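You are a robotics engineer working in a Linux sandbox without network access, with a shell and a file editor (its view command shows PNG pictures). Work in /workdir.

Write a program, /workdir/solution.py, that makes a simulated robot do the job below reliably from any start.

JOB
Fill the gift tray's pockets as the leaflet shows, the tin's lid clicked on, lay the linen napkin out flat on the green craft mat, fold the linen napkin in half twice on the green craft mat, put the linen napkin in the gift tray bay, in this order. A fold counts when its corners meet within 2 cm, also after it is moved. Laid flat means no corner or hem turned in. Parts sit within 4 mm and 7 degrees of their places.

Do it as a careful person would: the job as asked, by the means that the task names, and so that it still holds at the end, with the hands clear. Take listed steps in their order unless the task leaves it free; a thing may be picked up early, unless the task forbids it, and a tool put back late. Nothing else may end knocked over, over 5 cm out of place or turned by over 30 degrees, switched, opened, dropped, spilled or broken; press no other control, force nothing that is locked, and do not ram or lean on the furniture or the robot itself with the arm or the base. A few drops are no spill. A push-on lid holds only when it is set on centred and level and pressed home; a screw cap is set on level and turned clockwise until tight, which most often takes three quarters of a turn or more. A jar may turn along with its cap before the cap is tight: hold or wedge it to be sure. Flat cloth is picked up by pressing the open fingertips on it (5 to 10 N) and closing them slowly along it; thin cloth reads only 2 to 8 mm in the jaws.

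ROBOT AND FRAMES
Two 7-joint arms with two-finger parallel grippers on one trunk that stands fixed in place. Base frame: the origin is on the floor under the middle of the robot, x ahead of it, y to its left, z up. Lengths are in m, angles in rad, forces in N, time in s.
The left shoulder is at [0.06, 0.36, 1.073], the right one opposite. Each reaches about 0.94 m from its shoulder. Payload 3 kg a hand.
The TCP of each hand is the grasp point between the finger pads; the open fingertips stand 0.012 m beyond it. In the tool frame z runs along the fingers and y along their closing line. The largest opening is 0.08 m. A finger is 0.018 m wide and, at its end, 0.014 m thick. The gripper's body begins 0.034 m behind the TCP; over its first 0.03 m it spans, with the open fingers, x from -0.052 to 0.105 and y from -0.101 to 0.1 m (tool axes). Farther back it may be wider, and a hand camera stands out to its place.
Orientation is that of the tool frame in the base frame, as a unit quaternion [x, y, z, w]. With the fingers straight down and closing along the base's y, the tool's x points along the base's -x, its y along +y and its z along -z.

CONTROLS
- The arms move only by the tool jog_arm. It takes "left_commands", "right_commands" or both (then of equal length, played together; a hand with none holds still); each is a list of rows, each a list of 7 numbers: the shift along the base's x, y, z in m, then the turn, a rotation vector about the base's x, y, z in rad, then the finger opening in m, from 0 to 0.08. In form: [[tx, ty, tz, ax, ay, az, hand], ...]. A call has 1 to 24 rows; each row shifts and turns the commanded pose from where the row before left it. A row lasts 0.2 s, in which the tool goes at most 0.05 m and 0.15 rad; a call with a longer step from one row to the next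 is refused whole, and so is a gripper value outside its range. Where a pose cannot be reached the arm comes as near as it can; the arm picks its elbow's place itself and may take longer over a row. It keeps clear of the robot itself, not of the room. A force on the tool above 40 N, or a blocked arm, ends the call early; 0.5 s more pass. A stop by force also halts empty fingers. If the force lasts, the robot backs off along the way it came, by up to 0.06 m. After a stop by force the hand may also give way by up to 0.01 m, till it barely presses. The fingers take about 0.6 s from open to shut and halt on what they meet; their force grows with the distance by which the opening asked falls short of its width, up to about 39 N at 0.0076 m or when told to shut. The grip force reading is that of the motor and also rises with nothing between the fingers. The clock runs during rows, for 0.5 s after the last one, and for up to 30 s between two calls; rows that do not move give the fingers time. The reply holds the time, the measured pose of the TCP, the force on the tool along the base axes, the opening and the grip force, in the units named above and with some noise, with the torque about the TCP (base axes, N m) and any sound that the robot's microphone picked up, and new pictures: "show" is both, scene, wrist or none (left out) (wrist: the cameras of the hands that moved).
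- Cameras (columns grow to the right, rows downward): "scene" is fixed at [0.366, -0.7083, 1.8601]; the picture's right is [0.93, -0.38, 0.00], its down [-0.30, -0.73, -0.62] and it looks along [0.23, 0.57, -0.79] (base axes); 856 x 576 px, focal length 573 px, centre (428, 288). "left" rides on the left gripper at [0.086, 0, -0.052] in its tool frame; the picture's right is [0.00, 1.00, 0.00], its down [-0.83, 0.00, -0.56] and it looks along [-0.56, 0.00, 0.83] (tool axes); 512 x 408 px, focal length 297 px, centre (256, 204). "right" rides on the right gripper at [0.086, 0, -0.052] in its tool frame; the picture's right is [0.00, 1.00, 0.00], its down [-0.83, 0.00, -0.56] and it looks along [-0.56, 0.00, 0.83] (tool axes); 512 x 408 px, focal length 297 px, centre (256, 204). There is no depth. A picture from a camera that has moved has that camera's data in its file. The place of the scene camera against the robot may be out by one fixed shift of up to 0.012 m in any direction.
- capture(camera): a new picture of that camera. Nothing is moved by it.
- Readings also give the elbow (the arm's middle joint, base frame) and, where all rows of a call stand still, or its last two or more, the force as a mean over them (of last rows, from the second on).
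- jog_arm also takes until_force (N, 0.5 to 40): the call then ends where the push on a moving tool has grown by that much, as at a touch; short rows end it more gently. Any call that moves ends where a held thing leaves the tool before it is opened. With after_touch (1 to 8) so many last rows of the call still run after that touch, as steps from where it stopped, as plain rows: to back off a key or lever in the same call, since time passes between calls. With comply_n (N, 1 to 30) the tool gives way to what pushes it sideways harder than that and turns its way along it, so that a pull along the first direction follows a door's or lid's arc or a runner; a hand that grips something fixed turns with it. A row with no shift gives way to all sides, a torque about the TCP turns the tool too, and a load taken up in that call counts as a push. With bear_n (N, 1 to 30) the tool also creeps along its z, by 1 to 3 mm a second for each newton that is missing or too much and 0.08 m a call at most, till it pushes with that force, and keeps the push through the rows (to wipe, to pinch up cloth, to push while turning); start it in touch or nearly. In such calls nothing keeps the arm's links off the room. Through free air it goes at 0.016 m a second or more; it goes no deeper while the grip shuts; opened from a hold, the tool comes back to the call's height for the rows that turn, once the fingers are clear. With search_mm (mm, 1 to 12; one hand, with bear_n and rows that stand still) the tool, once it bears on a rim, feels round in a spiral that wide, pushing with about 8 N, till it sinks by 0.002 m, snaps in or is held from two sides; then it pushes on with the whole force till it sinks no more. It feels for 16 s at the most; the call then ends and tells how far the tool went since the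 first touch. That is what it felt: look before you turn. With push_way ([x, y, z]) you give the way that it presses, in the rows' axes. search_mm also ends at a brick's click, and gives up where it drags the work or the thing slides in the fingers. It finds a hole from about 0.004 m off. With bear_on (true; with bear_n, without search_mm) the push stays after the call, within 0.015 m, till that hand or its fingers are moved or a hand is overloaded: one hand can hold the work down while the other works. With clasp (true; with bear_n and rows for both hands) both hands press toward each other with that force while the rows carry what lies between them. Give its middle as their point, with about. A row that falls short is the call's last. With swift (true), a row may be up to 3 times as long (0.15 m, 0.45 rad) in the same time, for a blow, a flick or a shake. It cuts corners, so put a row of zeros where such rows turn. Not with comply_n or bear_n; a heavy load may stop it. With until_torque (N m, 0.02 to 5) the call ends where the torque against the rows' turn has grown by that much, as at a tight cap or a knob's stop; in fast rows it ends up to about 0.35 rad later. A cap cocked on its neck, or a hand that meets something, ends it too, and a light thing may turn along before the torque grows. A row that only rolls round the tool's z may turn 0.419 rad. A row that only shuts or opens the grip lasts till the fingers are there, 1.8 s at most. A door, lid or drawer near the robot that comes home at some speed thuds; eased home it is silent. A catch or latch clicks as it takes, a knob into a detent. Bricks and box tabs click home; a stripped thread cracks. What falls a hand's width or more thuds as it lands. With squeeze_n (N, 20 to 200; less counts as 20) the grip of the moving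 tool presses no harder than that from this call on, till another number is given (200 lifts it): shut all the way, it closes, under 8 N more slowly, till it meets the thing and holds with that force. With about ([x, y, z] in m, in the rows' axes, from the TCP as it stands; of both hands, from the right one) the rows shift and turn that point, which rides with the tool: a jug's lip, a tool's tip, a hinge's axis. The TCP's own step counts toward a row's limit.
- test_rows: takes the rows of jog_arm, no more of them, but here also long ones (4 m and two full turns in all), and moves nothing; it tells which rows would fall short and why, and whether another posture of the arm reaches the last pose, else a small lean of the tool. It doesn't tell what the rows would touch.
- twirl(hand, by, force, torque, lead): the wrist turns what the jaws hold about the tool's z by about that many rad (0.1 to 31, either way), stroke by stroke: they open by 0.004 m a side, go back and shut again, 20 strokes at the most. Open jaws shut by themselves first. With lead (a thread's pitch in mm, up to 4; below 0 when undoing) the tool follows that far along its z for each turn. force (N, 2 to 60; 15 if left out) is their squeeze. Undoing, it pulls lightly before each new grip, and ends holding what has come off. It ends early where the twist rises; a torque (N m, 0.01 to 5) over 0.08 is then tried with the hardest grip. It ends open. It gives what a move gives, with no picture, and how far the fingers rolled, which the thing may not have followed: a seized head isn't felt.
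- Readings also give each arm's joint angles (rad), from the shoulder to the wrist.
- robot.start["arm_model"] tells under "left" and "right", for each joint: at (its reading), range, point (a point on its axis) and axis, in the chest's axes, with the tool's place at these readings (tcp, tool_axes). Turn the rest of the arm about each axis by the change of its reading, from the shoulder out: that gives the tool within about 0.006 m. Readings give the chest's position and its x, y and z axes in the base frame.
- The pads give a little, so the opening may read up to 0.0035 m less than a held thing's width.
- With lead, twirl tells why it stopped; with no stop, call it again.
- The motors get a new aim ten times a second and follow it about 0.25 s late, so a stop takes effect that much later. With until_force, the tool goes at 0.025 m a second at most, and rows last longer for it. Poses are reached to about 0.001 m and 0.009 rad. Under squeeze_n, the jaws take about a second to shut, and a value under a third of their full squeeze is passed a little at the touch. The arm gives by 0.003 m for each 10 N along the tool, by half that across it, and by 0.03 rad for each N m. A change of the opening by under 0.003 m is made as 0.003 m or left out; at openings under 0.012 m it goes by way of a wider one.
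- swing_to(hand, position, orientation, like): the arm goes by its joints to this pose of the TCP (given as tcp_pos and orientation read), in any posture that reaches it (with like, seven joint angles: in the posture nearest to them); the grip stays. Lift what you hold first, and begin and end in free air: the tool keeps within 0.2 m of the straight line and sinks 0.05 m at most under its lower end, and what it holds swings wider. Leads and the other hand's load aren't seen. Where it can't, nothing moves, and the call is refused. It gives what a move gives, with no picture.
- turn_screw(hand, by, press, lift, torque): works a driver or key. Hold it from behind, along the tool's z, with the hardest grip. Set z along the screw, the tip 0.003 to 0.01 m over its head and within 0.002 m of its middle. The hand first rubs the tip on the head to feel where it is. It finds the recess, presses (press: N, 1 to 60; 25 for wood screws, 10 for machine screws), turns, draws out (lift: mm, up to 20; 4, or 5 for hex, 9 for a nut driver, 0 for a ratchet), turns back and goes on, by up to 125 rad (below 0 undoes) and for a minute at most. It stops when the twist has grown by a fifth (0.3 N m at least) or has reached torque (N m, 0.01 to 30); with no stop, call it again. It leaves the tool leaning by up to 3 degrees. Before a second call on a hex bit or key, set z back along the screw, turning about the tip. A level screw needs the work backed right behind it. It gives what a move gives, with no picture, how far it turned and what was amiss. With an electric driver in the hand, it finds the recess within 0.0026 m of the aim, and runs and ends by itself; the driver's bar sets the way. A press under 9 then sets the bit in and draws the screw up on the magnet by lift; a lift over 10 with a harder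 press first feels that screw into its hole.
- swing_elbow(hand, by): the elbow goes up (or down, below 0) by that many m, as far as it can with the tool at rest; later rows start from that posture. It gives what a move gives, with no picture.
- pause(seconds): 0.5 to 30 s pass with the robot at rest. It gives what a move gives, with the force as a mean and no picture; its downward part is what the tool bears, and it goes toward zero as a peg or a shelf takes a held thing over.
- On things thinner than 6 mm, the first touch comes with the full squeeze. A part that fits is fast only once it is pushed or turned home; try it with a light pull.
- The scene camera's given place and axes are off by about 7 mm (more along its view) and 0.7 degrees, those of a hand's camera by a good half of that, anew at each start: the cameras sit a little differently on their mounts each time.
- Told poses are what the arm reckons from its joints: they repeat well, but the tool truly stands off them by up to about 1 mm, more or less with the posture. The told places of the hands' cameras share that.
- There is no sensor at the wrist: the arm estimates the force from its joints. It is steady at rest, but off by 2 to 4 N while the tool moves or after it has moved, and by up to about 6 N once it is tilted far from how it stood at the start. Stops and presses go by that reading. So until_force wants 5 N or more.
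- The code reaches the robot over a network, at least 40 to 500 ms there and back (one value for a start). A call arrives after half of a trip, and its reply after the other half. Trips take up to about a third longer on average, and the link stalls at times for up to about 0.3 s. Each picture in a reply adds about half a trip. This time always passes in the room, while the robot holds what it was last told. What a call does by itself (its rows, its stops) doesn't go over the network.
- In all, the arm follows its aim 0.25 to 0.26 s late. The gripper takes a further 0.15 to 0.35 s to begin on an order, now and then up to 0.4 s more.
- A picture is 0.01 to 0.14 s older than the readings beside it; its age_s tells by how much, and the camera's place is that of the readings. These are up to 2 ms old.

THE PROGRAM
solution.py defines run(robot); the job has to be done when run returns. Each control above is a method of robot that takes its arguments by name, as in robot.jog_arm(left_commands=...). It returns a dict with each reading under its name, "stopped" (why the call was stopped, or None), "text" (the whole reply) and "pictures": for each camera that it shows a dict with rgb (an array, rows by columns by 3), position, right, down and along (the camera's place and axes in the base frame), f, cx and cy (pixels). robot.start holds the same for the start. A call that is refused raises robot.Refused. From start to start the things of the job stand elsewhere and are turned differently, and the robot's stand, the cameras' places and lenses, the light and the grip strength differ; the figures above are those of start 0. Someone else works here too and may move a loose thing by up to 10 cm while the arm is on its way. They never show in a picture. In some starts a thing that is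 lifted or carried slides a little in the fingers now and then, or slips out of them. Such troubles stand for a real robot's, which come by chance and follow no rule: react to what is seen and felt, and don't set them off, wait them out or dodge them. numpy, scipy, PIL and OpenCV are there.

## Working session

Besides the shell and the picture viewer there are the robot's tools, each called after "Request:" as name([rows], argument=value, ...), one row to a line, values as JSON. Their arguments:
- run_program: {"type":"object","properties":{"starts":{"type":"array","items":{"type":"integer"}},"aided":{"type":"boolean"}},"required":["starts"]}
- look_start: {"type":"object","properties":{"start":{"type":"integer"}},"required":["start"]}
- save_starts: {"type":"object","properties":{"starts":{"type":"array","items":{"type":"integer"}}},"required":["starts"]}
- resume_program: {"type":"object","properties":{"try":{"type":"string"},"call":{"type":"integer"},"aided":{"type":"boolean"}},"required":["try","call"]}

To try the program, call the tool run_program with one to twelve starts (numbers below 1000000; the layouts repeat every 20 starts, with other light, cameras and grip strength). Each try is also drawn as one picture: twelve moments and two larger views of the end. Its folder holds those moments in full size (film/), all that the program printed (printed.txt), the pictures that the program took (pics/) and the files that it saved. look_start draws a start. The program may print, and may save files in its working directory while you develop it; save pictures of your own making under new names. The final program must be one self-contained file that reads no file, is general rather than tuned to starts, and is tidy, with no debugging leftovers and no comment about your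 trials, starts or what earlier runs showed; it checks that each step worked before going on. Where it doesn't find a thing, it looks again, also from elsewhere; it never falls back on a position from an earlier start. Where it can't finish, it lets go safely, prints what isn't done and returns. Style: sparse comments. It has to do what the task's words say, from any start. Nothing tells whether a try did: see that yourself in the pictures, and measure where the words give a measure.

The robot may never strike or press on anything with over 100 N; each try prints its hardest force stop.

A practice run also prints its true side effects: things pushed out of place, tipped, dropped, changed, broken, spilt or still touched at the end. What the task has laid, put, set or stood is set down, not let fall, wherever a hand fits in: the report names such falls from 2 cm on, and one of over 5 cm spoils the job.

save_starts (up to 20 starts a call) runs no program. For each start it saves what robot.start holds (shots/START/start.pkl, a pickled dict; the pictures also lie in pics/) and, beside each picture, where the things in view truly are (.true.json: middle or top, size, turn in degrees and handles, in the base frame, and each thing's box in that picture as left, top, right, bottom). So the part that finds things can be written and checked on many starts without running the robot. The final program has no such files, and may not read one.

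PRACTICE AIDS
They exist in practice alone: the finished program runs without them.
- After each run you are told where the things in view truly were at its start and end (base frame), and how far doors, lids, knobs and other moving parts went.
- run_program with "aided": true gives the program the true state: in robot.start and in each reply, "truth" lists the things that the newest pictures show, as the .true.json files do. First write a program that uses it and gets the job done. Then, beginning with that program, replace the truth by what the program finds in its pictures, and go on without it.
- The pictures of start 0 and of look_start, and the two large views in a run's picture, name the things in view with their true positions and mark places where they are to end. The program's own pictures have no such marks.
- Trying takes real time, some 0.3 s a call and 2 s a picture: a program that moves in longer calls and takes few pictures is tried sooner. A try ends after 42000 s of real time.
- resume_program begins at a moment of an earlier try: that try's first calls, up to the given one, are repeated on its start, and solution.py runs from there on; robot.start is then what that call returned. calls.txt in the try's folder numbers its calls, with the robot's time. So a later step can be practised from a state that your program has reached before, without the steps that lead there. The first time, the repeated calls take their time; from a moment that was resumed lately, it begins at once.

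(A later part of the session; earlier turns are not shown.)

```bash
cd /workdir; cat src/cloth.py
```

```text
# ---------------------------------------------------------------- handling the napkin

TOUCH = MAT + TIPS
BITE = 0.05
INSET = 0.007


def stance(hand, xy, yaw, floor=MAT, lean=0.0):
    """The pose that presses both fingertips down at xy, or None where it is out of reach."""
    for lean in sorted(np.radians(np.arange(-31, 23)), key=lambda a: abs(a - lean)):
        ahead = TIPS * np.sin(lean) - 0.007 * np.clip(lean / 0.1, -1, 1)
        pos = at(xy - ahead * heading(yaw), floor - 0.0007 + TIPS * np.cos(lean) + 0.007 * abs(np.sin(lean)))
        if 0.26 < stretch(hand, pos, upright(yaw, lean)) < 0.694:
            return pos, upright(yaw, lean), lean
    return None


class Pinch:
    """Where and how a hand pinches; slide is the way it goes while it shuts."""

    def __init__(self, hand, xy, yaw, opening, slide=(0, 0), floor=MAT, lean=0.0):
        self.hand, self.xy, self.yaw, self.opening = hand, np.asarray(xy, float), yaw, opening
        self.slide = np.asarray(slide, float)
        self.pose = stance(hand, self.xy, yaw, floor, lean)
        if self.pose and stretch(hand, self.pose[0] + at(slide, 0), self.pose[1]) > 0.694:
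            ahead = stance(hand, self.xy + slide, yaw, floor, lean)
            self.pose = ahead and stance(hand, self.xy, yaw, floor, ahead[2])

    def footprint(self):
        reach = self.opening / 2 + 0.014
        return Frame(self.xy, self.yaw, (0, 0)).world([[x, y] for x in (-0.009, 0.009) for y in (-reach, 0, reach)])


def hem_pinch(hand, tip, along, inward, bite, turn=0.0, lap=0.01):
    """One fingertip draws the corner along the hem to the other; the camera is outside where the wrist allows."""
    inward = across(along) * np.sign(across(along) @ inward)
    xy = tip + along * (lap + bite / 2) + inward * INSET
    yaw = easy_yaw(hand, xy, bearing(inward), 2 * np.pi, turn)
    if min(wrist_room(hand, xy, yaw), wrist_room(hand, xy, yaw + turn)) < 0.3:
        yaw = easy_yaw(hand, xy, yaw, np.pi, turn)
    return Pinch(hand, xy, yaw, bite, along * 0.45 * bite)


def end_pinch(hand, shape, tip, bite):
    """Closes from an end of any shape toward the cloth behind it."""
    along = unit(shape.points[norm(shape.points - tip, axis=1) < 0.09].mean(0) - tip)
    xy = tip + along * (0.01 + bite / 2)
    return Pinch(hand, xy, easy_yaw(hand, xy, bearing(along) + SQUARE, turn=0.7), bite, along * 0.3 * bite)


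def side_pinch(hand, xy, inward, bite, floor=MAT, lean=0.0):
    """Closes evenly along a side; the camera is outside where the arm reaches that."""
    pinch = Pinch(hand, xy, easy_yaw(hand, xy, bearing(inward), 2 * np.pi), bite, floor=floor, lean=lean)
    return pinch if pinch.pose else Pinch(hand, xy, easy_yaw(hand, xy, bearing(-inward), 2 * np.pi), bite, floor=floor, lean=-lean)


class Hold:
    """Cloth held by one hand or taut between both; its angle is the bearing from the right side to the left one."""

    def __init__(self, rig, width=None, squared=True, lean=0.0, angle=None):
        span = (rig.pos("left") - rig.pos("right"))[:2]
        hands = HANDS if angle is None else HANDS[:1]
        self.angle, self.width = (bearing(span), width or norm(span)) if angle is None else (angle, 0.0)
        self.lean = lean
        self.yaws = {h: rig.yaw(h) - self.angle for h in hands}
        if squared and angle is None:
            self.yaws = {h: yaw - wrap(yaw, np.pi) for h, yaw in self.yaws.items()}

    def places(self, xy, angle, width=None):
        half = (width or self.width) / 2 * heading(angle)
        return {h: xy + (half if h == "left" else -half) for h in self.yaws}

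    def station(self, xy, heights, angle, width=None):
        station = {}
        for (hand, place), z in zip(self.places(xy, angle, width).items(), np.broadcast_to(heights, 2)):
            station[hand] = at(place, z), reaching(hand, at(place, z), upright(angle + self.yaws[hand], self.lean))
        return station

    def within_reach(self, xy, z, angle):
        for _ in range(40):
            place = self.places(xy, angle).get("right")
            if place is None or in_reach("right", at(place, z)):
                break
            xy = xy - 0.005 * heading(radial("right", place) * (z > 0.9))
        return xy


class Napkin:
    """The work on the napkin."""

    def __init__(self, rig, tray):
        self.rig, self.tray, self.mat, self.place = rig, tray, None, None
        self.missed = []

    # ------------------------------------------------------------ looking

    def view_from(self, xy, height, hand="left"):
        rig, xy, lean = self.rig, np.asarray(xy, float), np.radians(-20)
        yaw = float(np.clip(radial(hand, xy), -0.3, 0.3)) if hand == "left" else radial(hand, xy)
        pos = viewpoint(at(xy - heading(yaw) * height * 0.15, MAT + height), yaw, lean)
        while stretch(hand, pos, upright(yaw, lean)) > 0.68:
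            pos, lean = pos - at(heading(radial(hand, pos)) * 0.015, 0), lean + 0.03
        rig.travel(*rig.route(hand, pos, yaw, lean, OPEN))
        return rig.look(hand)

    def find_mat(self, views):
        """Finds the mat and on it the napkin's place, whose origin is the corner that both arms reach."""
        mat = green_area(views)
        for _ in range(4):
            views = views + [self.view_from(np.array([0.6, 0.4]) if mat is None else mat.centre - [0.02, 0], 0.58)]
            found = green_area(views[-1:])
            mat = found if found is not None and found.half.min() > 0.255 else green_area(views)
            if mat is not None and mat.half.min() > 0.255:
                self.mat, self.place = mat, Frame(mat.world(0.012 - mat.half), mat.yaw, (0, 0))
                while norm(self.place.world([0, SIDE]) - SHOULDER["left"][:2]) < 0.29 or self.place.centre[0] < 0.33:
                    self.place.centre = self.place.world([0.005, 0])
                for _ in range(4):
                    if norm(self.place.world([SIDE / 2, 0.012]) - SHOULDER["right"][:2]) > 0.818:
                        self.place.centre = self.place.world([-0.004, -0.004])
                log("mat", mat.centre, mat.yaw, mat.half, "origin", self.place.centre)  #DBG
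                return
        raise Trouble("the mat was not found")

    def outline(self, view, z=MAT + 0.002):
        mask = napkin_pixels(view, self.mat)
        shape = None if mask is None else Outline(view, mask, z)
        if shape is not None:  #DBG
            log("outline", round(shape.area / SIDE ** 2, 3), [(c.tip.round(3).tolist(), int(c.angle), np.round(c.lengths, 2).tolist(), round(float(c.doubt), 1)) for c in shape.corners if c.doubt < 6])  #DBG
        return shape

    def survey(self, xy, height=0.44):
        for guess, above in ((xy, height), (self.mat.centre, 0.56), (self.tray.world([0.2, 0.06]), 0.5), (self.tray.centre, 0.5)):
            shape = self.outline(self.view_from(guess, above))
            if shape is not None and (shape.seen.mean() < 0.98 or norm(shape.centre - guess) > 0.12):
                shape = self.outline(self.view_from(shape.centre, height + 0.03))
            if shape is not None and shape.area > 0.004:
                return shape
        raise Trouble("the napkin was not found")

    def peek(self, xy):
        """The right hand looks at an end that trails near xy."""
        self.move(*self.rig.route("right", at(xy, TOUCH + 0.15), radial("right", xy), None, OPEN))
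        return self.seen(self.rig.look("right"))

    def seen(self, view):
        shape = self.outline(view)
        if shape is None:
            raise Trouble("the napkin was not seen")
        return shape

    # ------------------------------------------------------------ moves

    def move(self, *stations, **options):
        stopped = self.rig.travel(*stations, **options)
        if stopped:
            raise Trouble(f"a move ended early: {stopped}")

    def lifted(self, hand, by, shift=(0, 0)):
        """The pose of a hand that rises from where it aims."""
        pos, rot = self.rig.aim[hand]
        return pos + at(shift, by), reaching(hand, pos + at(shift, by), rot)

    def park(self):
        rig = self.rig
        pos = rig.pos("right")
        rig.travel({"right": (at(pos, max(pos[2], 0.88)),)}, *rig.route("right", at([0.40, self.tray.centre[1] - 0.3], 1.0), 0.3, 0.0))

    def fits(self, pinch):
        feet = pinch.footprint()
        return bool(pinch.pose and not self.tray.holds(feet, -0.006).any() and self.tray.local(pinch.xy)[1] > 0.03
                    and self.mat.local(feet)[:, 0].min() > -self.mat.half[0] - 0.025)

    def hover(self, pinches, above=0.05):
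        if any(p.pose is None for p in pinches):
            raise Trouble("the napkin is out of reach")
        for p in pinches:
            self.move(*self.rig.route(p.hand, p.pose[0] + UP * above, p.yaw, p.pose[2], p.opening))
        self.move({p.hand: (p.pose[0] + UP * 0.016, p.pose[1]) for p in pinches} | {"pace": 0.03})
        self.rig.settle(*(p.hand for p in pinches))

    def nip(self, *pinches):
        """Sets the hovering fingertips down and closes them along the cloth, without a rest in between."""
        rig, rows = self.rig, {}
        steps = int(max(p.opening for p in pinches) / 0.0065)
        for p in pinches:
            down = np.r_[p.pose[0] - rig.pos(p.hand), (p.pose[1] * rig.rot(p.hand).inv()).as_rotvec()]
            openings = [*np.linspace(p.opening, 0.013, steps)[1:], 0.0, 0.0, 0.0]
            rows[p.hand] = [[*(down * t), p.opening] for t in (0.4, 0.3, 0.2, 0.1)] + [
                [*(p.slide / len(openings)), 0, 0, 0, 0.02 * (-1) ** i, o] for i, o in enumerate(openings)]
            rig.grip[p.hand] = 0.0
        rig.play(rows)

    def pinch(self, *pinches, above=0.05):
        rig = self.rig
        self.hover(pinches, above)
        self.nip(*pinches)
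        rig.travel({p.hand: (rig.pos(p.hand) + UP * 0.025,) for p in pinches} | {"pace": 0.013})
        self.missed += [p.xy for p in pinches if not self.holds(p.hand)]
        self.check(*(p.hand for p in pinches))

    def holds(self, hand):
        return self.rig.grip[hand] < 0.01 and self.rig.width(hand) >= 0.0011

    def check(self, *hands):
        for hand in hands:
            if not self.holds(hand):
                raise Trouble(f"the {hand} hand holds no cloth")

    def drop(self, *hands):
        rig = self.rig
        rig.travel({h: (None, None, 0.04) for h in hands} | {"rows": 1}, {h: self.lifted(h, 0.08) for h in hands})

    def abandon(self):
        """Sets down on the mat whatever the hands still hold."""
        rig = self.rig
        for hand in ("right", "left"):
            pos = rig.pos(hand)
            if self.holds(hand) and not (hand == "right" and self.holds("left")):
                xy = self.place.world([0.1, 0.08] if hand == "right" else [0.2, 0.22])
                high = max(pos[2], TOUCH + (0.1 if self.mat.holds(pos, 0.03) else 0.4))
                rig.travel(*rig.route(hand, at(pos, high), rig.yaw(hand)))
                rig.travel(*rig.route(hand, at(xy, high), rig.yaw(hand)), pace=0.035)
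                rig.travel(*rig.route(hand, at(xy, TOUCH + 0.03), rig.yaw(hand)), pace=0.03)
            self.drop(hand)
            if hand == "right":
                self.park()

    def glide(self, hold, xy, z, angle):
        """Carries the hold gently, rising first."""
        now = np.array([self.rig.pos(h) for h in hold.yaws])
        span = now[0] - now[-1]
        start = np.r_[now.mean(0)[:2], hold.angle, norm(span[:2]), now[0, 2], now[-1, 2]]
        way = np.r_[xy, angle, hold.width, z, z] - start
        n = 4 + int(max(norm(way[:2]) + abs(way[2]) * hold.width / 2, abs(way[2]) * 0.35, abs(way[4])) / 0.03)
        stations = []
        for t in np.arange(1, n + 1) / n:
            s = start + way * np.repeat([0.5 - 0.5 * np.cos(np.pi * t), np.sin(SQUARE * t)], (4, 2))
            stations.append(hold.station(s[:2], s[4:], s[2], s[3]))
        self.move(*stations, {"rows": 3})
        self.rig.settle(*hold.yaws)
        hold.angle = angle
        self.check(*hold.yaws)

    def draw(self, hold, origin, way, angle, path, pace=0.035):
        """Lifts the cloth clear, then draws it along a path of distances from the origin and heights."""
        places = self.mat.local([origin + way * d for d, _ in path])
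        places[:, 0] = np.minimum(places[:, 0], self.mat.half[0] - 0.06)
        path = [(hold.within_reach(xy, TOUCH + z, angle), TOUCH + z, angle) for xy, (_, z) in zip(self.mat.world(places), path)]
        self.glide(hold, *path[0])
        self.move(*(hold.station(*p) for p in path[1:]), pace=pace)
        self.check(*hold.yaws)

    def stances(self, hold, xy, angle, floor=MAT):
        poses = {h: stance(h, place, angle + hold.yaws[h], floor, hold.lean) for h, place in hold.places(xy, angle).items()}
        if None in poses.values():
            raise Trouble("the napkin cannot be set down here")
        return poses

    def spread(self, poses, shift, opening):
        """Sets the pinches down and opens them on the cloth, which smooths their pleats out again."""
        rig = self.rig
        rig.travel({h: (pose[0] + UP * 0.005, pose[1]) for h, pose in poses.items()} | {"pace": 0.008},
                   {h: pose[:2] for h, pose in poses.items()} | {"pace": 0.003})
        openings = [*np.linspace(0.014, opening, 8), opening, opening]
        rig.play({h: [[*(np.asarray(shift) / len(openings)), 0, 0, 0, 0.02 * (-1) ** i, o] for i, o in enumerate(openings)] for h in poses})
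        rig.grip.update(dict.fromkeys(poses, opening))
        rig.travel({h: (rig.pos(h) + UP * 0.02,) for h in poses} | {"pace": 0.01}, {h: self.lifted(h, 0.1) for h in poses})

    def shove(self, xy, yaw, path, opening=OPEN):
        """The left fingertips press on the cloth and take it along a path of places and turns."""
        rig, turn = self.rig, path[-1][1]
        yaw = easy_yaw("left", xy, yaw, turn=turn)
        press = Pinch("left", xy, yaw, opening)
        self.hover([press])
        z, stations, last = press.pose[0][2], [], (xy, 0.0)
        for place, turn in path:
            rows = int(max(norm(place - last[0]) / 0.018, abs(turn - last[1]) / 0.12)) + 1
            stations.append({"left": (at(place, z), upright(yaw + turn)), "rows": rows})
            last = place, turn
        rig.travel({"left": press.pose[:2], "pace": 0.005}, *stations, {"left": (at(last[0], z + 0.06),), "pace": 0.025})

    # ------------------------------------------------------------ laying it out

    def lay(self, hold, end, way, hang):
        """Draws the napkin out behind the hands, which end low at end."""
        self.draw(hold, end, way, self.mat.yaw + SQUARE,
                  [(-hang - 0.085, hang + 0.04), (-hang - 0.02, hang - 0.035), (-0.16, 0.135), (-0.035, 0.045), (0, 0.026)])

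    def relay(self, pinches):
        """Lays the napkin out afresh by its near corners. The hands land backward, so that the hem comes to lie outward."""
        way, taken, back = -heading(self.mat.yaw), V["bite"] + V["lap"], V["back"]
        self.pinch(*pinches)
        hold = Hold(self.rig, SIDE - 2 * INSET + V["taut"])
        end = self.place.world([taken + 0.008, SIDE / 2])
        self.lay(hold, end, way, SIDE - taken)
        poses = self.stances(hold, end - way * back, hold.angle)
        self.move(hold.station(end, TOUCH + V["lap"] + 0.006, hold.angle), {h: (p[0] + UP * 0.005, p[1]) for h, p in poses.items()}, pace=0.01)
        self.spread(poses, way * (V["bite"] / 2 + back + 0.008), V["bite"] + 0.008)

    def near_corners(self, shape):
        """Pinches for two neighbouring corners behind which the cloth lies away from the robot."""
        options = []
        for a, b in itertools.permutations(shape.corners, 2):
            line, length = unit(b.tip - a.tip), norm(b.tip - a.tip)
            turn = wrap(self.mat.yaw + SQUARE - bearing(line))
            if not (-1.1 < turn < 0.8 and SIDE - 0.06 < length < SIDE + 0.02 and max(a.inward @ across(line), b.inward @ across(line)) < 0):
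                continue
            ea, eb = a.edge_toward(b.tip), b.edge_toward(a.tip)
            pinches = [hem_pinch(h, c.tip, c.edges[1 - e], c.inward, V["bite"], turn, V["lap"]) for h, c, e in (("left", b, eb), ("right", a, ea))]
            crooked = np.arccos(np.clip([a.edges[ea] @ line, b.edges[eb] @ -line], -1, 1)).max()
            doubt = a.doubt + b.doubt + ((SIDE - length) / 0.025) ** 2 + (crooked / 0.35) ** 2
            log("pair", a.tip, b.tip, round(length, 3), round(float(doubt), 1), list(map(self.fits, pinches)))  #DBG
            if doubt < 8 and all(map(self.fits, pinches)):
                options.append((doubt, pinches))
        return min(options, key=lambda o: o[0])[1] if options else None

    def best(self, options):
        """The pinch with the lowest score that fits and has not just failed."""
        options = [(score + 2 * sum(norm(p.xy - xy) < 0.02 for xy in self.missed), p) for score, p in options if self.fits(p)]
        if not options:
            raise Trouble("no end of the napkin can be pinched")
        return min(options, key=lambda o: o[0])[1]

    def loose_end(self, shape):
        """A pinch for the left hand at what looks most like a corner."""
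        options = [(4 - norm(tip - shape.centre) / 0.04, end_pinch("left", shape, tip + 0.01 * unit(shape.centre - tip), 0.06)) for tip in shape.points[::5]]
        for c in shape.corners:
            for e in (0, 1):
                score = min(c.doubt, 5) - norm(c.tip - shape.centre) / 0.04 - min(c.lengths[e], 0.08) / 0.1
                options.append((score, hem_pinch("left", c.tip, c.edges[e], c.inward, 0.055 if self.missed else 0.042)))
        return self.best(options)

    def trail(self):
        """The left hand draws the cloth over the mat, so that its lowest corner trails toward the right arm."""
        rig, way, yaw = self.rig, heading(self.mat.yaw + np.radians(68)), np.radians(-90)
        aims = [self.place.world(np.array([0.10, 0.08]) * t) for t in np.arange(1, -0.5, -0.1)]
        aim = next((a for a in aims if norm(a - SHOULDER["right"][:2]) < 0.73), aims[-1])
        poses = [at(aim + way * d, TOUCH + z) for d, z in ((-0.13, 0.47), (0.33, 0.09), (0.38, 0.08))]
        self.move({"left": (at(rig.pos("left"), TOUCH + 0.2),)}, *rig.route("left", poses[0], yaw), {"rows": 4})
        self.check("left")
        self.move(*({"left": (p, reaching("left", p, upright(yaw)))} for p in poses[1:]), pace=0.04)
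        self.check("left")
        return aim, way

    def first_corner(self, pinch):
        """The right hand takes the corner that trails behind the left hand's pinch."""
        rig = self.rig
        tag("P")  #DBG
        self.pinch(pinch, above=0.08)
        aim, way = self.trail()
        for bite in (BITE, 0.07):
            tag("A")  #DBG
            held, shape = rig.pos("left")[:2], self.peek(aim + 0.02 * way)
            points = shape.points[shape.seen & (norm(shape.points - aim, axis=1) < 0.3)]
            hang = norm(points - held, axis=1).max(initial=0)
            log("hang", hang)  #DBG
            if hang < 0.285:
                break
            options = [(3 + (hang - norm(tip - held)) / 0.015, end_pinch("right", shape, tip, bite)) for tip in points[::3] if norm(tip - held) > hang - 0.03]
            for c in shape.corners:
                for e in (0, 1):
                    score = c.doubt + max(hang - norm(c.tip - held), 0) / 0.025 + 0.5 * (across(c.inward) @ c.edges[e] < 0) + (c.lengths[e] < 0.05)
                    options.append((score, hem_pinch("right", c.tip, c.edges[e], c.inward, bite, 0.7)))
            try:
                return self.pinch(self.best(o for o in options if o[0] < 6))
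            except Trouble:
                log("A MISS"); print("a", end="")  #DBG
                self.drop("right")
        self.move({"left": (at(rig.pos("left"), TOUCH + 0.03),)})
        self.drop("left")
        raise Trouble("no corner came free")

    def second_corner(self):
        """Both hands draw the cloth toward the robot; the left one changes to the corner that trails."""
        rig, hold = self.rig, Hold(self.rig, squared=False)
        tag("S3")  #DBG
        hold.width = max(hold.width - 0.008, 0.255)
        end = self.place.world([0.01, 0.03 + hold.width / 2])
        self.draw(hold, end, -heading(self.mat.yaw), self.mat.yaw + SQUARE, [(-0.38, 0.33), (-0.31, 0.25), (-0.16, 0.13), (-0.035, 0.04), (0, 0.025)])
        self.drop("left")
        for bite in (BITE, 0.07):
            tag("D")  #DBG
            held, shape = rig.pos("right")[:2], self.seen(self.view_from(self.place.world([0.22, 0.24]), 0.36))
            options = []
            for c in shape.corners:
                depth, away = self.place.local(c.tip)[0], norm(c.tip - held)
                if depth > 0.12 and 0.25 < away < 0.36:
                    edge = c.edges[1 - c.edge_toward(held)]
                    grip = hem_pinch("left", c.tip, edge, c.inward, bite, 0.8) if c.doubt < 4 else end_pinch("left", shape, c.tip, bite)
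                    options.append((min(c.doubt, 4) + abs(away - 0.32) / 0.025 - depth / 0.06, grip))
            try:
                return self.pinch(self.best(options))
            except Trouble:
                log("D MISS"); print("d", end="")  #DBG
                self.drop("left")
        self.drop("right")
        raise Trouble("no second corner came free")

    def gather(self, shape):
        """From any heap to a napkin that lies spread out with two free corners near the robot."""
        rig, way = self.rig, heading(self.mat.yaw)
        self.first_corner(self.loose_end(shape))
        self.second_corner()
        tag("S4")  #DBG
        hold = Hold(rig, float(np.clip(norm(rig.pos("left") - rig.pos("right")), 0.255, SIDE - 2 * INSET)))
        end = hold.within_reach(self.place.world([SIDE - 0.025, SIDE / 2]), TOUCH + 0.02, self.mat.yaw + SQUARE)
        self.lay(hold, end, way, SIDE - 0.05)
        self.move(hold.station(end - way * 0.02, TOUCH + 0.008, hold.angle), pace=0.012)
        self.drop(*HANDS)

    def overhang(self, shape):
        """The shift that brings a spread napkin back on to the mat, if it needs one."""
        shift = np.maximum(0.008 - self.mat.half - self.mat.local(shape.points).min(0), 0)
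        return (shift + 0.012 * (shift > 0)) @ self.mat.axes if shape.area > 0.6 * SIDE ** 2 and shift.max() > 0.018 else None

    def pull(self, shape, shift):
        """Drags the napkin by its leading side."""
        way, xy = unit(shift), shape.centre
        while shape.covers(xy + way * 0.045) > 0 and self.mat.local(xy + shift)[0] < self.mat.half[0] - 0.07:
            xy = xy + way * 0.005
        self.shove(xy, bearing(way), [(xy + shift, 0.0)])

    def is_flat(self, shape):
        quad = shape.quadrangle()
        if quad is None:
            return False
        sides = norm(quad - np.roll(quad, 1, 0), axis=1)
        dent = max(abs(cv2.pointPolygonTest(np.float32(quad * 1000), tuple(map(float, p * 1000)), True)) for p in shape.points) / 1000
        log("flat?", sides, dent, shape.area / SIDE ** 2)  #DBG
        return sides.min() > SIDE - 0.018 and dent < 0.012 and shape.area > 0.93 * SIDE ** 2 and self.mat.holds(quad, -0.01).all()

    def flatten(self, guess):
        lays = 0
        for _ in range(V["rounds"]):
            tag("o")  #DBG
            shape, guess = self.survey(guess), self.place.world([0.17, 0.19])
            status()  #DBG
            if self.is_flat(shape):
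                return shape
            shift, pinches = self.overhang(shape), self.near_corners(shape) if lays < 3 else None
            try:
                if shift is not None and not pinches:
                    tag("U"); print("U", end="")  #DBG
                    self.pull(shape, shift)
                elif pinches:
                    tag("L"); print("L", end="")  #DBG
                    lays += 1
                    self.relay(pinches)
                else:
                    print("G", end="")  #DBG
                    lays = 0
                    self.gather(shape)
                self.missed = []
                self.park()
            except Trouble as trouble:
                log("TROUBLE", trouble); print("!" + TAG[0], end=" ")  #DBG
                self.abandon()
        raise Trouble("the napkin could not be laid flat")

    # ------------------------------------------------------------ folding

    def drape(self, hold, crease, way, angle, bite, thick):
        """Lays the doubled cloth down behind its crease and lets the crease tip over."""
        rig, hang = self.rig, (SIDE - bite) / 2
        self.draw(hold, crease - way * bite / 2, way, angle,
                  [(-hang - 0.05, hang + 0.03), (-hang - 0.005, hang - 0.02), (-0.075, 0.075), (-0.025, 0.03), (0, thick + 0.004)], 0.03)
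        rig.travel({h: (rig.aim[h][0] + at(way * 0.012, 0.002), None, 0.03) for h in hold.yaws} | {"rows": 4})
        rig.travel({h: self.lifted(h, 0.012, way * 0.04) for h in hold.yaws} | {"pace": 0.015},
                   {h: self.lifted(h, 0.1, way * 0.04) for h in hold.yaws})
```

```bash
cd /workdir; cat src/see_cloth.py src/dbg.py src/xlib3.py src/x17.py; cat tools.py t_cone.py mont.py lg.sh
```

```text
# ---------------------------------------------------------------- seeing the mat and the napkin

MAT = 0.742
SIDE = 0.335


def redness(rgb):
    light = np.log(cv2.GaussianBlur(rgb.astype(np.float32), (0, 0), 0.8) + 4)
    return light[..., 0] - light[..., 1]


def grown(mask, by):
    return cv2.dilate(mask.astype(np.uint8), cv2.getStructuringElement(cv2.MORPH_ELLIPSE, (2 * by + 1,) * 2)) > 0


def biggest(mask, weight=None):
    labels, count = ndimage.label(mask)
    if not count:
        return mask
    return labels == 1 + np.argmax(ndimage.sum(mask if weight is None else weight, labels, range(1, count + 1)))


class Frame:
    """A level rectangle: local x points away from the robot, local y to its left."""

    def __init__(self, centre, yaw, half):
        self.centre, self.yaw, self.half = np.asarray(centre, float), yaw, np.asarray(half, float)
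        self.axes = np.array([heading(yaw), across(heading(yaw))])

    def local(self, xy):
        return (np.asarray(xy, float)[..., :2] - self.centre) @ self.axes.T

    def world(self, xy):
        return self.centre + np.asarray(xy, float) @ self.axes

    def holds(self, xy, margin=0.0):
        return np.all(np.abs(self.local(xy)) <= self.half - margin, axis=-1)


def enclosing(points):
    """The smallest Frame round the points."""
    yaw = wrap(np.radians(cv2.minAreaRect(np.float32(points) * 1000)[2]), np.pi / 2)
    turned = Frame((0, 0), yaw, (0, 0))
    low, high = turned.local(points).min(0), turned.local(points).max(0)
    return Frame(turned.world((low + high) / 2), yaw, (high - low) / 2)


def green_area(views):
    chart = Chart((0.7, 0.3), np.array([0.55, 0.75]), 0.003)
    green = sum(chart.draw(v, np.float32((redness(v.rgb) < -0.17) & (v.rgb[..., 1] > 0.97 * v.rgb[..., 2])), MAT) for v in views)
    green = biggest(ndimage.binary_opening(green > 0.5, iterations=2))
    return enclosing(chart.xy[green]) if green.sum() > 1000 else None


def napkin_pixels(view, mat):
    red = redness(view.rgb)
    sure = ndimage.binary_opening(red > 0.56, iterations=1)
    if sure.sum() < 150:
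        return None
    level = np.median(red[biggest(sure)])
    sure = ndimage.binary_opening(red > level - 0.17, iterations=1)
    grid = np.stack(np.meshgrid(np.arange(view.size[0]), np.arange(view.size[1])), -1)
    over_mat = mat.holds(view.on_plane(grid, MAT), 0.012)
    mask = sure | (over_mat & (red > level - 0.55)) | (grown(sure, 2) & (red > level - 0.28))
    return ndimage.binary_fill_holes(biggest(mask, sure))


class Corner:
    """A tip of an outline with the directions and straight lengths of its two edges."""

    def __init__(self, tip, edges, lengths, blunt):
        self.tip, self.edges, self.lengths, self.blunt = tip, edges, lengths, blunt
        self.angle = np.degrees(np.arccos(np.clip(edges[0] @ edges[1], -1, 1)))
        self.inward = unit(edges[0] + edges[1])
        self.doubt = (abs(self.angle - 90) / 14) ** 2 + (blunt / 0.006) ** 2 + (0.03 / min(lengths)) ** 2

    def edge_toward(self, xy):
        return int(self.edges[1] @ (xy - self.tip) > self.edges[0] @ (xy - self.tip))


class Outline:
    """The napkin's outline on a level plane, in steps of 2 mm."""
    STEP = 0.002

    def __init__(self, view, mask, z):
        contour = max(cv2.findContours(cv2.resize(mask.astype(np.uint8), None, fx=2, fy=2, interpolation=cv2.INTER_NEAREST),
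                                       cv2.RETR_EXTERNAL, cv2.CHAIN_APPROX_NONE)[0], key=len)[:, 0]
        cut = grown(view.clear < 1, 2)[contour[:, 1] // 2, contour[:, 0] // 2]
        pixels = ndimage.gaussian_filter1d((contour - 0.5) / 2, 2.0, axis=0, mode="wrap")
        points = view.on_plane(pixels, z)[:, :2]
        away = norm(points - view.pos[:2], axis=1)
        points = view.pos[:2] + (points - view.pos[:2]) * np.minimum(1, 0.9 / away)[:, None]
        path = np.r_[0, np.cumsum(norm(np.diff(points, axis=0), axis=1))]
        marks = np.arange(0, path[-1], self.STEP)
        self.points = np.stack([np.interp(marks, path, points[:, i]) for i in (0, 1)], 1)
        self.seen = np.interp(marks, path, 1.0 * (cut | (away > 0.9))) < 0.01
        moments = cv2.moments(np.float32(self.points * 1000))
        self.area = moments["m00"] / 1e6
        self.centre = np.array([moments["m10"], moments["m01"]]) / max(moments["m00"], 1) / 1000
        self.corners = self.find_corners()

    def covers(self, xy):
        """Distance inside the outline."""
        return cv2.pointPolygonTest(np.float32(self.points * 1000), tuple(float(c) * 1000 for c in xy[:2]), True) / 1000

    def edge(self, start, way):
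        """A line through the outline that leaves this index: point, direction, straight length."""
        run = (start + way * np.arange(3, min(190, len(self.points) // 2))) % len(self.points)
        points, n = self.points[run], 10
        for _ in range(4):
            middle = points[:min(n, 30)].mean(0)
            along = np.linalg.svd(points[:min(n, 30)] - middle)[2][0]
            along = along * np.sign(along @ (middle - self.points[start]) or 1)
            off = np.abs((points - middle) @ across(along)) > 0.002 + 0.06 * self.STEP * np.arange(len(run))
            n = max(int(np.argmax(np.r_[off | ~self.seen[run], True])), 4)
        return middle, along, (n + 3) * self.STEP

    def find_corners(self):
        p, corners = self.points, []
        if len(p) < 60:
            return corners
        back, ahead = np.roll(p, 9, 0) - p, np.roll(p, -9, 0) - p
        turn = np.sign(np.sum(p[:, 0] * np.roll(p[:, 1], -1) - p[:, 1] * np.roll(p[:, 0], -1)))
        angle = np.arctan2(turn * (ahead[:, 0] * back[:, 1] - ahead[:, 1] * back[:, 0]), np.sum(back * ahead, 1)) % (2 * np.pi)
        clear = ndimage.minimum_filter1d(self.seen, 9, mode="wrap")
        for i in np.flatnonzero((angle == ndimage.minimum_filter1d(angle, 15, mode="wrap")) & (angle < 2.4) & clear):
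            (p0, e0, l0), (p1, e1, l1) = self.edge(i, -1), self.edge(i, 1)
            if abs(e0 @ e1) < 0.95:
                tip = p0 + e0 * np.linalg.solve(np.array([e0, -e1]).T, p1 - p0)[0]
                blunt = norm(p - tip, axis=1).min()
                corners.append(Corner(tip if blunt < 0.008 else p[i], (e0, e1), (l0, l1), blunt))
        return corners

    def quadrangle(self):
        """The four corners of a roughly rectangular outline: near right, far right, far left, near left."""
        box = enclosing(self.points)
        local, lines = box.local(self.points), []
        for axis, side in ((1, -1), (0, 1), (1, 1), (0, -1)):
            points = self.points[(np.abs(local[:, 1 - axis]) < 0.85 * box.half[1 - axis]) & (side * local[:, axis] > box.half[axis] - 0.035)]
            if len(points) < 20:
                return None
            vx, vy, x, y = cv2.fitLine(np.float32(points * 1000), cv2.DIST_L1, 0, 0.01, 0.001).ravel()
            lines.append(np.cross([x / 1000, y / 1000, 1], [vx, vy, 0]))
        crossings = np.cross(np.roll(lines, 1, 0), lines)
        return crossings[:, :2] / crossings[:, 2:]


# ---------------------------------------------------------------- development only
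import time, json, traceback
np.set_printoptions(precision=4, suppress=True, linewidth=200)
_T0 = time.time()
_LOG = open('log.txt', 'w')
_PICS = open('pics.jsonl', 'w')
TRUTH = {}
TAG = ['']
def log(*a):
    print(*a, file=_LOG); _LOG.flush()
def tag(s):
    TAG[0] = s; log('##', s)
def _truth(reply):
    for t in reply.get('truth', []) or []:
        TRUTH[t['name']] = t
def dbg_init(rig):
    _truth(rig.robot.start); rig.ncall = 0
    if 'left_tcp_pos' not in rig.state:
        rig.call('pause', seconds=0.5)
    for h in HANDS:
        rig.grip[h] = 0.0 if rig.state[h + '_finger_force'] > 3 else min(OPEN, rig.width(h))
def dbg_call(rig, control, arguments, reply):
    rig.ncall += 1
    _truth(reply)
    for c, p in (reply.get('pictures') or {}).items():
        n = [t for t in reply.get('truth', []) or [] if t['name'] == 'linen napkin']
        print(json.dumps(dict(call=rig.ncall, cam=c, tag=TAG[0], truth=reply.get('truth'), mount=list(rig.mount.get(c, np.zeros(6))),
              state={k: v for k, v in rig.state.items() if k.startswith(c + '_')})), file=_PICS); _PICS.flush()
        log(f"{rig.ncall} pic {c}", *([n[0]["own_corners"], n[0]["lies_open"], n[0]["top_z"]] if n and TAG[0] not in NAMES and TAG[0] != "prep" else []))
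    if 't' in reply:
        hs = [h for h in HANDS if h + '_commands' in arguments or arguments.get('hand') == h] or HANDS
        opts = {k: v for k, v in arguments.items() if not k.endswith('_commands')}
        extra = [l for l in reply['text'].splitlines() if not l.startswith(('t:', 'left_', 'right_', 'chest', 'left joints allow', 'right joints allow'))]
        log(f"{rig.ncall} t{reply['t']:.1f} w{time.time() - _T0:.0f} {control[:3]}", opts or '',
            *[f"{h[0].upper()} {reply[h + '_tcp_pos']} F{reply[h + '_contact_force']} g{reply[h + '_grip_width']} {reply[h + '_finger_force']}N q{[round(x, 2) for x in reply[h + '_joint angles']]}" for h in hs], *extra)
def own(rig=None):
    return np.array(TRUTH['linen napkin']['own_corners'])
KEYS={0: [0.5045, 0.2239, 1.0019, 0.4455, -0.7401, 1.0078], 1: [0.4825, 0.0552, 1.001, 0.4407, -0.2865, 1.0281], 2: [0.5672, 0.1374, 1.0884, 0.4096, -0.3438, 1.0205], 3: [0.5424, 0.433, 1.0233, 0.4055, -0.0625, 1.0859], 4: [0.6522, 0.1412, 1.0043, 0.4503, -0.3028, 1.0163], 5: [0.5143, 0.1981, 1.0829, 0.4838, -0.2006, 1.0265], 6: [0.608, 0.1616, 1.0622, 0.5004, -0.2942, 0.9942], 7: [0.4968, 0.1637, 1.0355, 0.5921, -0.22, 1.0062], 8: [0.6512, 0.2378, 1.0629, 0.5819, -0.2793, 0.9965], 9: [0.6437, 0.1803, 1.0487, 0.4988, -0.2137, 0.9944], 10: [0.4718, 0.2329, 0.9857, 0.5518, -0.1617, 1.0091], 11: [0.4782, 0.2186, 1.0223, 0.5694, -0.2033, 0.9887], 12: [0.5613, 0.2581, 1.0586, 0.5896, -0.2763, 1.0504], 13: [0.5546, 0.3562, 0.9852, 0.6297, -0.1465, 0.9944], 14: [0.568, 0.2035, 1.0897, 0.6045, -0.2814, 0.995], 15: [0.6053, 0.1941, 1.0828, 0.4809, -0.2229, 1.0728], 16: [0.6344, 0.2862, 1.0479, 0.4961, -0.2771, 1.0092], 17: [0.5786, 0.2273, 1.0855, 0.5713, -0.245, 1.069], 18: [0.602, 0.3055, 1.054, 0.5494, -0.2562, 1.0914], 19: [0.4819, 0.0565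, 1.0174, 0.5727, -0.3296, 1.0744]}
def which(robot):
    v = np.array(robot.start['left_tcp_pos'] + robot.start['right_tcp_pos'])
    return min(KEYS, key=lambda k: np.abs(v - KEYS[k]).sum())
NAMES=dict(tin='candle tin',cup='votive cup',lid='tin lid',candle='votive candle',matchbox='matchbox',vial='sealed scent vial')
def dbg_part(what, part, pose):
    t = TRUTH.get(NAMES[part.name])
    if t is None or pose is None: return log(what, part.name, pose, t and t['centre'])
    c = placed(pose, [[0, 0, part.height / 2]])[0]
    log(what, part.name, 'err', ((c - t['centre']) * 1000).round(1), 'true', t['centre'], t['foot_top_z'], 'tilt', t['tilt'], '' if part.round else round(float(np.degrees(wrap(pose[5] - np.radians(t['yaw']), np.pi))), 1))
import os
V = dict(bite=0.05, lap=0.012, back=0.025, taut=0.0, rounds=7)
RUN = int(os.path.basename(os.getcwd())[:3]) if os.path.basename(os.getcwd())[:3].isdigit() else 0
def status():
    print(TRUTH['linen napkin']['lies_open'], end=' ')
def gaps(n=6):
    c = own(); print(np.int32(sorted([1000 * norm(c[i] - c[j]) for i in range(4) for j in range(i)]))[:n].tolist(), 'h%d' % (1000 * (TRUTH['linen napkin']['top_z'] - MAT)), end=' ')
def setup(robot, M):
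    rig = Rig(robot); M = np.array(M)
    nap = Napkin(rig, Frame(M + [-0.12, -0.48], 0, (0.113, 0.152))); nap.mat = Frame(M, 0, (0.265, 0.29))
    nap.place = Frame([max(M[0] - 0.253, 0.335), M[1] - 0.278], 0, (0, 0))
    return rig, nap
def guarded(f):
    def run(robot):
        try: f(robot)
        except Trouble as e: log('TROUBLE', e); print(TAG[0], str(e)[:80])
        except Exception: log(traceback.format_exc()); print(traceback.format_exc()[-400:])
    return run
def begin(robot):
    rig = Rig(robot)
    rig.travel(*rig.route('right', [0.40, -0.3, 1.0], 0.3, 0.0))
    nap = Napkin(rig, Frame((0, 0), 0, (0.113, 0.152)))
    nap.find_mat([View(robot.start['pictures']['left'])])
    nap.tray.centre = np.array(TRUTH['green craft mat']['top'][:2]) + [-0.12, -0.48]
    return rig, nap
VAR = {}
for i, k in enumerate([3, 13, 0, 10, 8, 5, 1, 9, 14, 4, 11, 6]):
    VAR[k] = dict(lap=[0.012, 0.018][i % 2], back=[0.02, 0.032][(i // 2) % 2], b1=[0.06, 0.078][(i // 3) % 2], f2=['two', 'one', 'two'][i % 3], t=['T2', 'T3'][(i // 2 + i) % 2])
VAR[3]['f2'] = 'one'
def mirror(p, a, b):
    n = across(unit(b - a)); return p - 2 * ((p - a) @ n) * n
def crease_loop(nap, pairs, make, line_of, bite):
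    rig = nap.rig
    for k in range(4):
        P = make(); nap.hover(P[::-1], 0.04); nap.nip(*P)
        for p in P: rig.look(p.hand)
        a, b = line_of(P); c = own()[:, :2]; u = unit(b - a)
        e = np.array([mirror(c[i].mean(0), a, b) - c[j].mean(0) for i, j in pairs]); e = np.stack([e @ across(u), e @ u], 1)
        print('e', np.int32(e * 1000).tolist(), end=' '); log('e', e)
        held = all(nap.holds(p.hand) for p in P)
        if not held: print('miss', end=' ')
        if held and (k == 3 or (k > 0 and norm(e, axis=1).max() < 0.007)): return P
        op = np.linspace(0.014, bite - 0.025, 6)
        rig.play({p.hand: [[0, 0, 0, 0, 0, 0.02 * (-1) ** i, o] for i, o in enumerate(op)] for p in P}); rig.grip.update({p.hand: op[-1] for p in P})
        rig.travel({p.hand: (rig.pos(p.hand) + UP * 0.03,) for p in P} | {'pace': 0.012})
        for p in P: rig.look(p.hand)
    raise Trouble('no crease grip')
def fold1(nap, shape):
    rig = nap.rig; tag('F1'); X = heading(nap.mat.yaw); c = own()[:, :2]; q = shape.quadrangle()
    idx = [int(np.argmin(norm(c - p, axis=1))) for p in q]
    def make():
        q = own()[idx, :2]; r, l = (q[0] + q[1]) / 2, (q[2] + q[3]) / 2; line = unit(l - r)
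        return [side_pinch(h, m + s * line * 0.012, s * line, V['b1']) for h, m, s in (('left', l, -1), ('right', r, 1))]
    crease_loop(nap, [([idx[0]], [idx[1]]), ([idx[3]], [idx[2]])], make, lambda P: (rig.pos('right')[:2], rig.pos('left')[:2]), V['b1'])
    nap.drape(Hold(rig, squared=False), nap.place.world([max(0.04, 0.42 - nap.place.centre[0]), 0.18]), -X, nap.mat.yaw + SQUARE, V['b1'], 0.003)
    nap.park(); tag('o1'); shape = nap.survey(nap.place.world([0.13, 0.185]), 0.4); print('F1', end=' '); gaps(2)
    return shape, (idx[:2], idx[2:])
def fold2(nap, shape, pair):
    rig = nap.rig; X = heading(nap.mat.yaw); bite = 0.078; angle = nap.mat.yaw + SQUARE
    ends = lambda: [own()[p, :2].mean(0) for p in pair]
    r, l = ends(); tag('W'); mid = shape.centre; turn = wrap(nap.mat.yaw + np.pi - bearing(l - r))
    nap.shove(mid, bearing(l - r) - SQUARE, [(nap.place.world([0.185, 0.19]), 0.3 * turn), (nap.place.world([0.185, 0.17]), 0.7 * turn), (nap.place.world([0.17, 0.085 if nap.place.centre[1] > 0.2 else 0.1]), turn)])
    tag('o1b'); shape = nap.survey(nap.place.world([0.17, 0.1]), 0.4); print('W', end=' '); gaps(2)
    q = shape.quadrangle(); width = norm(q[2] + q[3] - q[0] - q[1]) / 2; log('width', width); tag('F2')
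    lean = float(np.arcsin(max(0.262 - (width - 0.03), 0) / 0.38))
    def make():
        far, near = ends(); m = (far + near) / 2; n = -across(unit(far - near))
        if V['f2'] == 'one':
            return [Pinch('left', m + n * 0.075, easy_yaw('left', m, bearing(n), 2 * np.pi), bite, floor=MAT + 0.001)]
        return [Pinch(h, m + n * d, easy_yaw(h, m, bearing(s * n), 2 * np.pi), bite, floor=MAT + 0.001, lean=lean) for h, d, s in (('left', 0.016, 1), ('right', width - 0.016, -1))]
    if V['f2'] == 'one':
        crease_loop(nap, [pair], make, lambda P: (rig.pos('left')[:2] + 0.1 * heading(P[0].yaw), rig.pos('left')[:2]), bite)
        hold = Hold(rig, angle=rig.yaw('left') + np.pi)
    else:
        crease_loop(nap, [pair], make, lambda P: (rig.pos('right')[:2], rig.pos('left')[:2]), bite)
        hold = Hold(rig, squared=False, lean=lean)
    nap.drape(hold, nap.place.world([max(0.04, 0.42 - nap.place.centre[0]), 0.11]), -X, angle, bite, 0.006)
    nap.park(); tag('o2'); shape = nap.survey(nap.place.world([0.13, 0.11]), 0.3); print('F2', V['f2'], end=' '); gaps()
    return shape
def stow(nap, shape):
    rig = nap.rig; tag('T'); bay = nap.tray.world([0, 0.04]); X = heading(nap.mat.yaw); q = shape.quadrangle()
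    if q is None: raise Trouble('no quad')
    r, l, way = (q[0], q[3], -X) if V['t'] == 'T2' else (q[1], q[2], X)
    out = across(unit(l - r)) * np.sign(across(unit(l - r)) @ way); inset = 0.02
    nap.pinch(Pinch('left', (r + l) / 2 - out * inset, bearing(l - r) - SQUARE, 0.07, floor=MAT + 0.003))
    hold = Hold(rig, angle=bearing(l - r)); hang = 0.16 - inset; end = bay + way * (0.08 - inset); angle = nap.mat.yaw + SQUARE
    nap.move({'left': (at(rig.pos('left')[:2] - way * 0.05, TOUCH + hang + 0.07),)}, pace=0.03)
    nap.draw(hold, end, way, angle, [(-hang - 0.03, hang + 0.07), (-hang - 0.015, hang + 0.01), (-0.08, 0.08), (-0.02, 0.04), (0.005, 0.028)])
    nap.spread(nap.stances(hold, end, angle, 0.745 + 0.004), (0, 0), 0.078)
    tag('o3'); nap.survey(bay, 0.3); print(V['t'], end=' '); gaps()
@guarded
def run(robot):
    V.update(VAR[which(robot)]); log(V); rig, nap = begin(robot)
    shape = nap.flatten(nap.mat.world([0.09, -0.41])); print('@%d' % rig.ncall, end=' ')
    stow(nap, fold2(nap, *fold1(nap, shape)))
import json,glob,os,sys,pickle,cv2,numpy as np
from mont import mont
np.set_printoptions(precision=4,suppress=True,linewidth=200)
def loadpic(png):
    p=json.load(open(png[:-4]+'.json')); p['rgb']=cv2.imread(png)[:,:,::-1].copy(); p['file']=png; return p
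def pics(run):
    files=sorted([f for f in glob.glob(run+'/pics/*.png') if not os.path.basename(f).startswith('000_')],key=lambda f:int(os.path.basename(f).split('_')[0]))
    meta=[json.loads(l) for l in open(run+'/pics.jsonl')] if os.path.exists(run+'/pics.jsonl') else []
    files=files[len(files)-len(meta):] if meta else files
    return [dict(m,file=f) for f,m in zip(files,meta)]
def load(mods):
    g={}
    src=''.join(open(f'/workdir/src/{m}.py').read() for m in mods)
    g.update(log=lambda *a:None,tag=lambda s:None,dump=lambda *a,**k:None)
    exec(compile(src,'src','exec'),g); return g
def sheet(runs,tags,out,cols=None,scale=0.5,cams=('left','right')):
    F=[];L=[]
    for r in runs:
        for p in pics(r):
            if p['cam'] in cams and (tags is None or any(p['tag']==t or (t.endswith('*') and p['tag'].startswith(t[:-1])) for t in tags)):
                F.append(p['file']);L.append(f"{r.split('start')[-1]} {p['tag']} #{p['call']}{p['cam'][0]}")
    mont(F,out,cols or 6,scale,L)
if __name__=='__main__':
    runs=sorted(sum([glob.glob('runs/'+x) for x in sys.argv[1].split(',')],[]),key=lambda r:(r.split('_')[0],int(''.join(c for c in r.split('start')[-1].split('_')[0] if c.isdigit()) or 0)))
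    sheet(runs,None if sys.argv[2]=='all' else sys.argv[2].split(','),'v/a.png',int(sys.argv[3]),float(sys.argv[4]))
import sys
from tools import *
g=load(['core','see_cloth'])
def truth(p): return np.array([t for t in p['truth'] if t['name']=='linen napkin'][0]['own_corners'])
if __name__=='__main__':
    F=[];L=[]
    for r in sys.argv[1].split(','):
        for p in pics('runs/'+r):
            if p['tag'] in sys.argv[2].split(','):
                v=g['View'](loadpic(p['file'])); c=truth(p); c=c[np.argsort(-c[:,2])]; px=v.project(c)
                red=v.light[...,0]-v.light[...,1]; m=red>0.45; l=cv2.GaussianBlur(v.light[...,0],(0,0),0.8)
                gx=cv2.Sobel(l,cv2.CV_32F,1,0)/8; gy=cv2.Sobel(l,cv2.CV_32F,0,1)/8
                im=cv2.cvtColor(np.uint8(255-np.clip(np.sqrt(np.hypot(gx,gy)/0.15),0,1)*255),cv2.COLOR_GRAY2BGR); im[~m]=im[~m]*[1,.8,.6]
                for q,col in zip(px[1:3],((0,0,255),(0,160,0))): cv2.circle(im,tuple(np.int32(q.round())),7,col,1)
                F.append(im[40:330,150:370]);L.append(f"{r.split('start')[-1]} #{p['call']}")
    mont(F,'v/a.png',int(sys.argv[3]),float(sys.argv[4]),L)
import sys,cv2,numpy as np
def mont(files,out,cols=3,scale=1.0,labels=None):
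    ims=[cv2.imread(f) if isinstance(f,str) else f for f in files]
    h=max(i.shape[0] for i in ims); w=max(i.shape[1] for i in ims)
    T=[]
    for k,i in enumerate(ims):
        t=np.zeros((h,w,3),np.uint8); t[:i.shape[0],:i.shape[1]]=i
        t=cv2.resize(t,None,fx=scale,fy=scale,interpolation=cv2.INTER_AREA if scale<1 else cv2.INTER_CUBIC)
        lab=labels[k] if labels else (files[k].split('/')[-1][:-4] if isinstance(files[k],str) else str(k))
        cv2.putText(t,lab,(4,14),0,0.45,(0,255,255),1); T.append(t)
    while len(T)%cols: T.append(np.zeros_like(T[0]))
    cv2.imwrite(out,np.vstack([np.hstack(T[i:i+cols]) for i in range(0,len(T),cols)]))
if __name__=='__main__':
    mont(sys.argv[4:],sys.argv[1],int(sys.argv[2]),float(sys.argv[3]))
#!/bin/bash
sed -E 's/ q\[[^]]*\]//g; s/\{.seconds.: 0.5\}//; s/stops so far: [0-9]+, the hardest at [0-9]+ N//; s/hand out of reach, approached as far as the arm can/OOR/; s/ w[0-9]+ jog//' "$@" | cut -c1-${W:-200}
```

```bash
cd /workdir; ls runs | tail -15; nproc; python3 t_cone.py 034_start1,034_start0,034_start10,034_start8 B 7 1.0; cat runs/034_start*/printed.txt | cut -c1-300
```

```text
033_start2
033_start7
033_start8
034_start0
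034_start1
034_start10
034_start11
034_start13
034_start14
034_start3
034_start4
034_start5
034_start6
034_start8
034_start9
2
['top', 0.025, 20] top 0.045 0.0018 h [112, 217, 259, 311] w0.0018 d25 h [13, 247, 291, 414] w0.0018 d23 h [-16, 254, 312, 429] r [38, 88] yaw-21 w0.0018 d24 0.35 ['top', 0.012, 20] top 0.045 0.0016 h [129, 203, 273, 317] w0.0016 d11 h [4, 261, 296, 413] w0.0016 d13 h [-14, 283, 316, 446] r [65, 77]
['top', 0.025, 200] top 0.045 0.0018 h [113, 221, 263, 319] w0.0018 d25 h [9, 232, 279, 396] w0.0018 d24 h [-16, 261, 315, 430] r [87, 74] yaw9 w0.0018 d24 0.67 ['top', 0.012, 200] top 0.045 0.0019 h [120, 205, 273, 318] w0.0019 d11 h [3, 270, 294, 427] w0.0019 d11 h [-7, 271, 323, 439] r [67, 70] y
['end', 0.025, 200] h [68, 195, 290, 348] w0.0016 d26 h [13, 257, 293, 419] w0.0000 d37 h [614, 617, 617, 619] r [185, 79] yaw-81 B2 a move ended early: stopped in row 6 (right hand): the arm was blocked (hand on 
['end', 0.025, 20] h [56, 142, 262, 294] w0.0018 d26 h [20, 249, 305, 414] w0.0018 d24 h [-11, 253, 312, 427] r [81, 65] yaw31 w0.0018 d25 0.42 ['top', 0.018, 200] solution.py", line 1419, in run
    try: f(robot)
         ~^^^^^^^
  File "solution.py", line 1480, in run
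    if V['p'] == 'top': top_grab(nap, shape)
                        ~~~~~~~~^^^^^^^^^^^^
  File "solution.py", line 1440, in top_grab
    nap.move(*rig.route('left', st[0] + UP * 0.1, yaw, st[2], 0.04))
                                ~~^^^
TypeError: 'NoneType' object is not subscriptable

['end', 0.018, 20] h [61, 185, 262, 300] w0.0000 d29 h [489, 608, 687, 687] C a move ended early: stopped in row 5 (left hand): the arm was blocked; the comma
```

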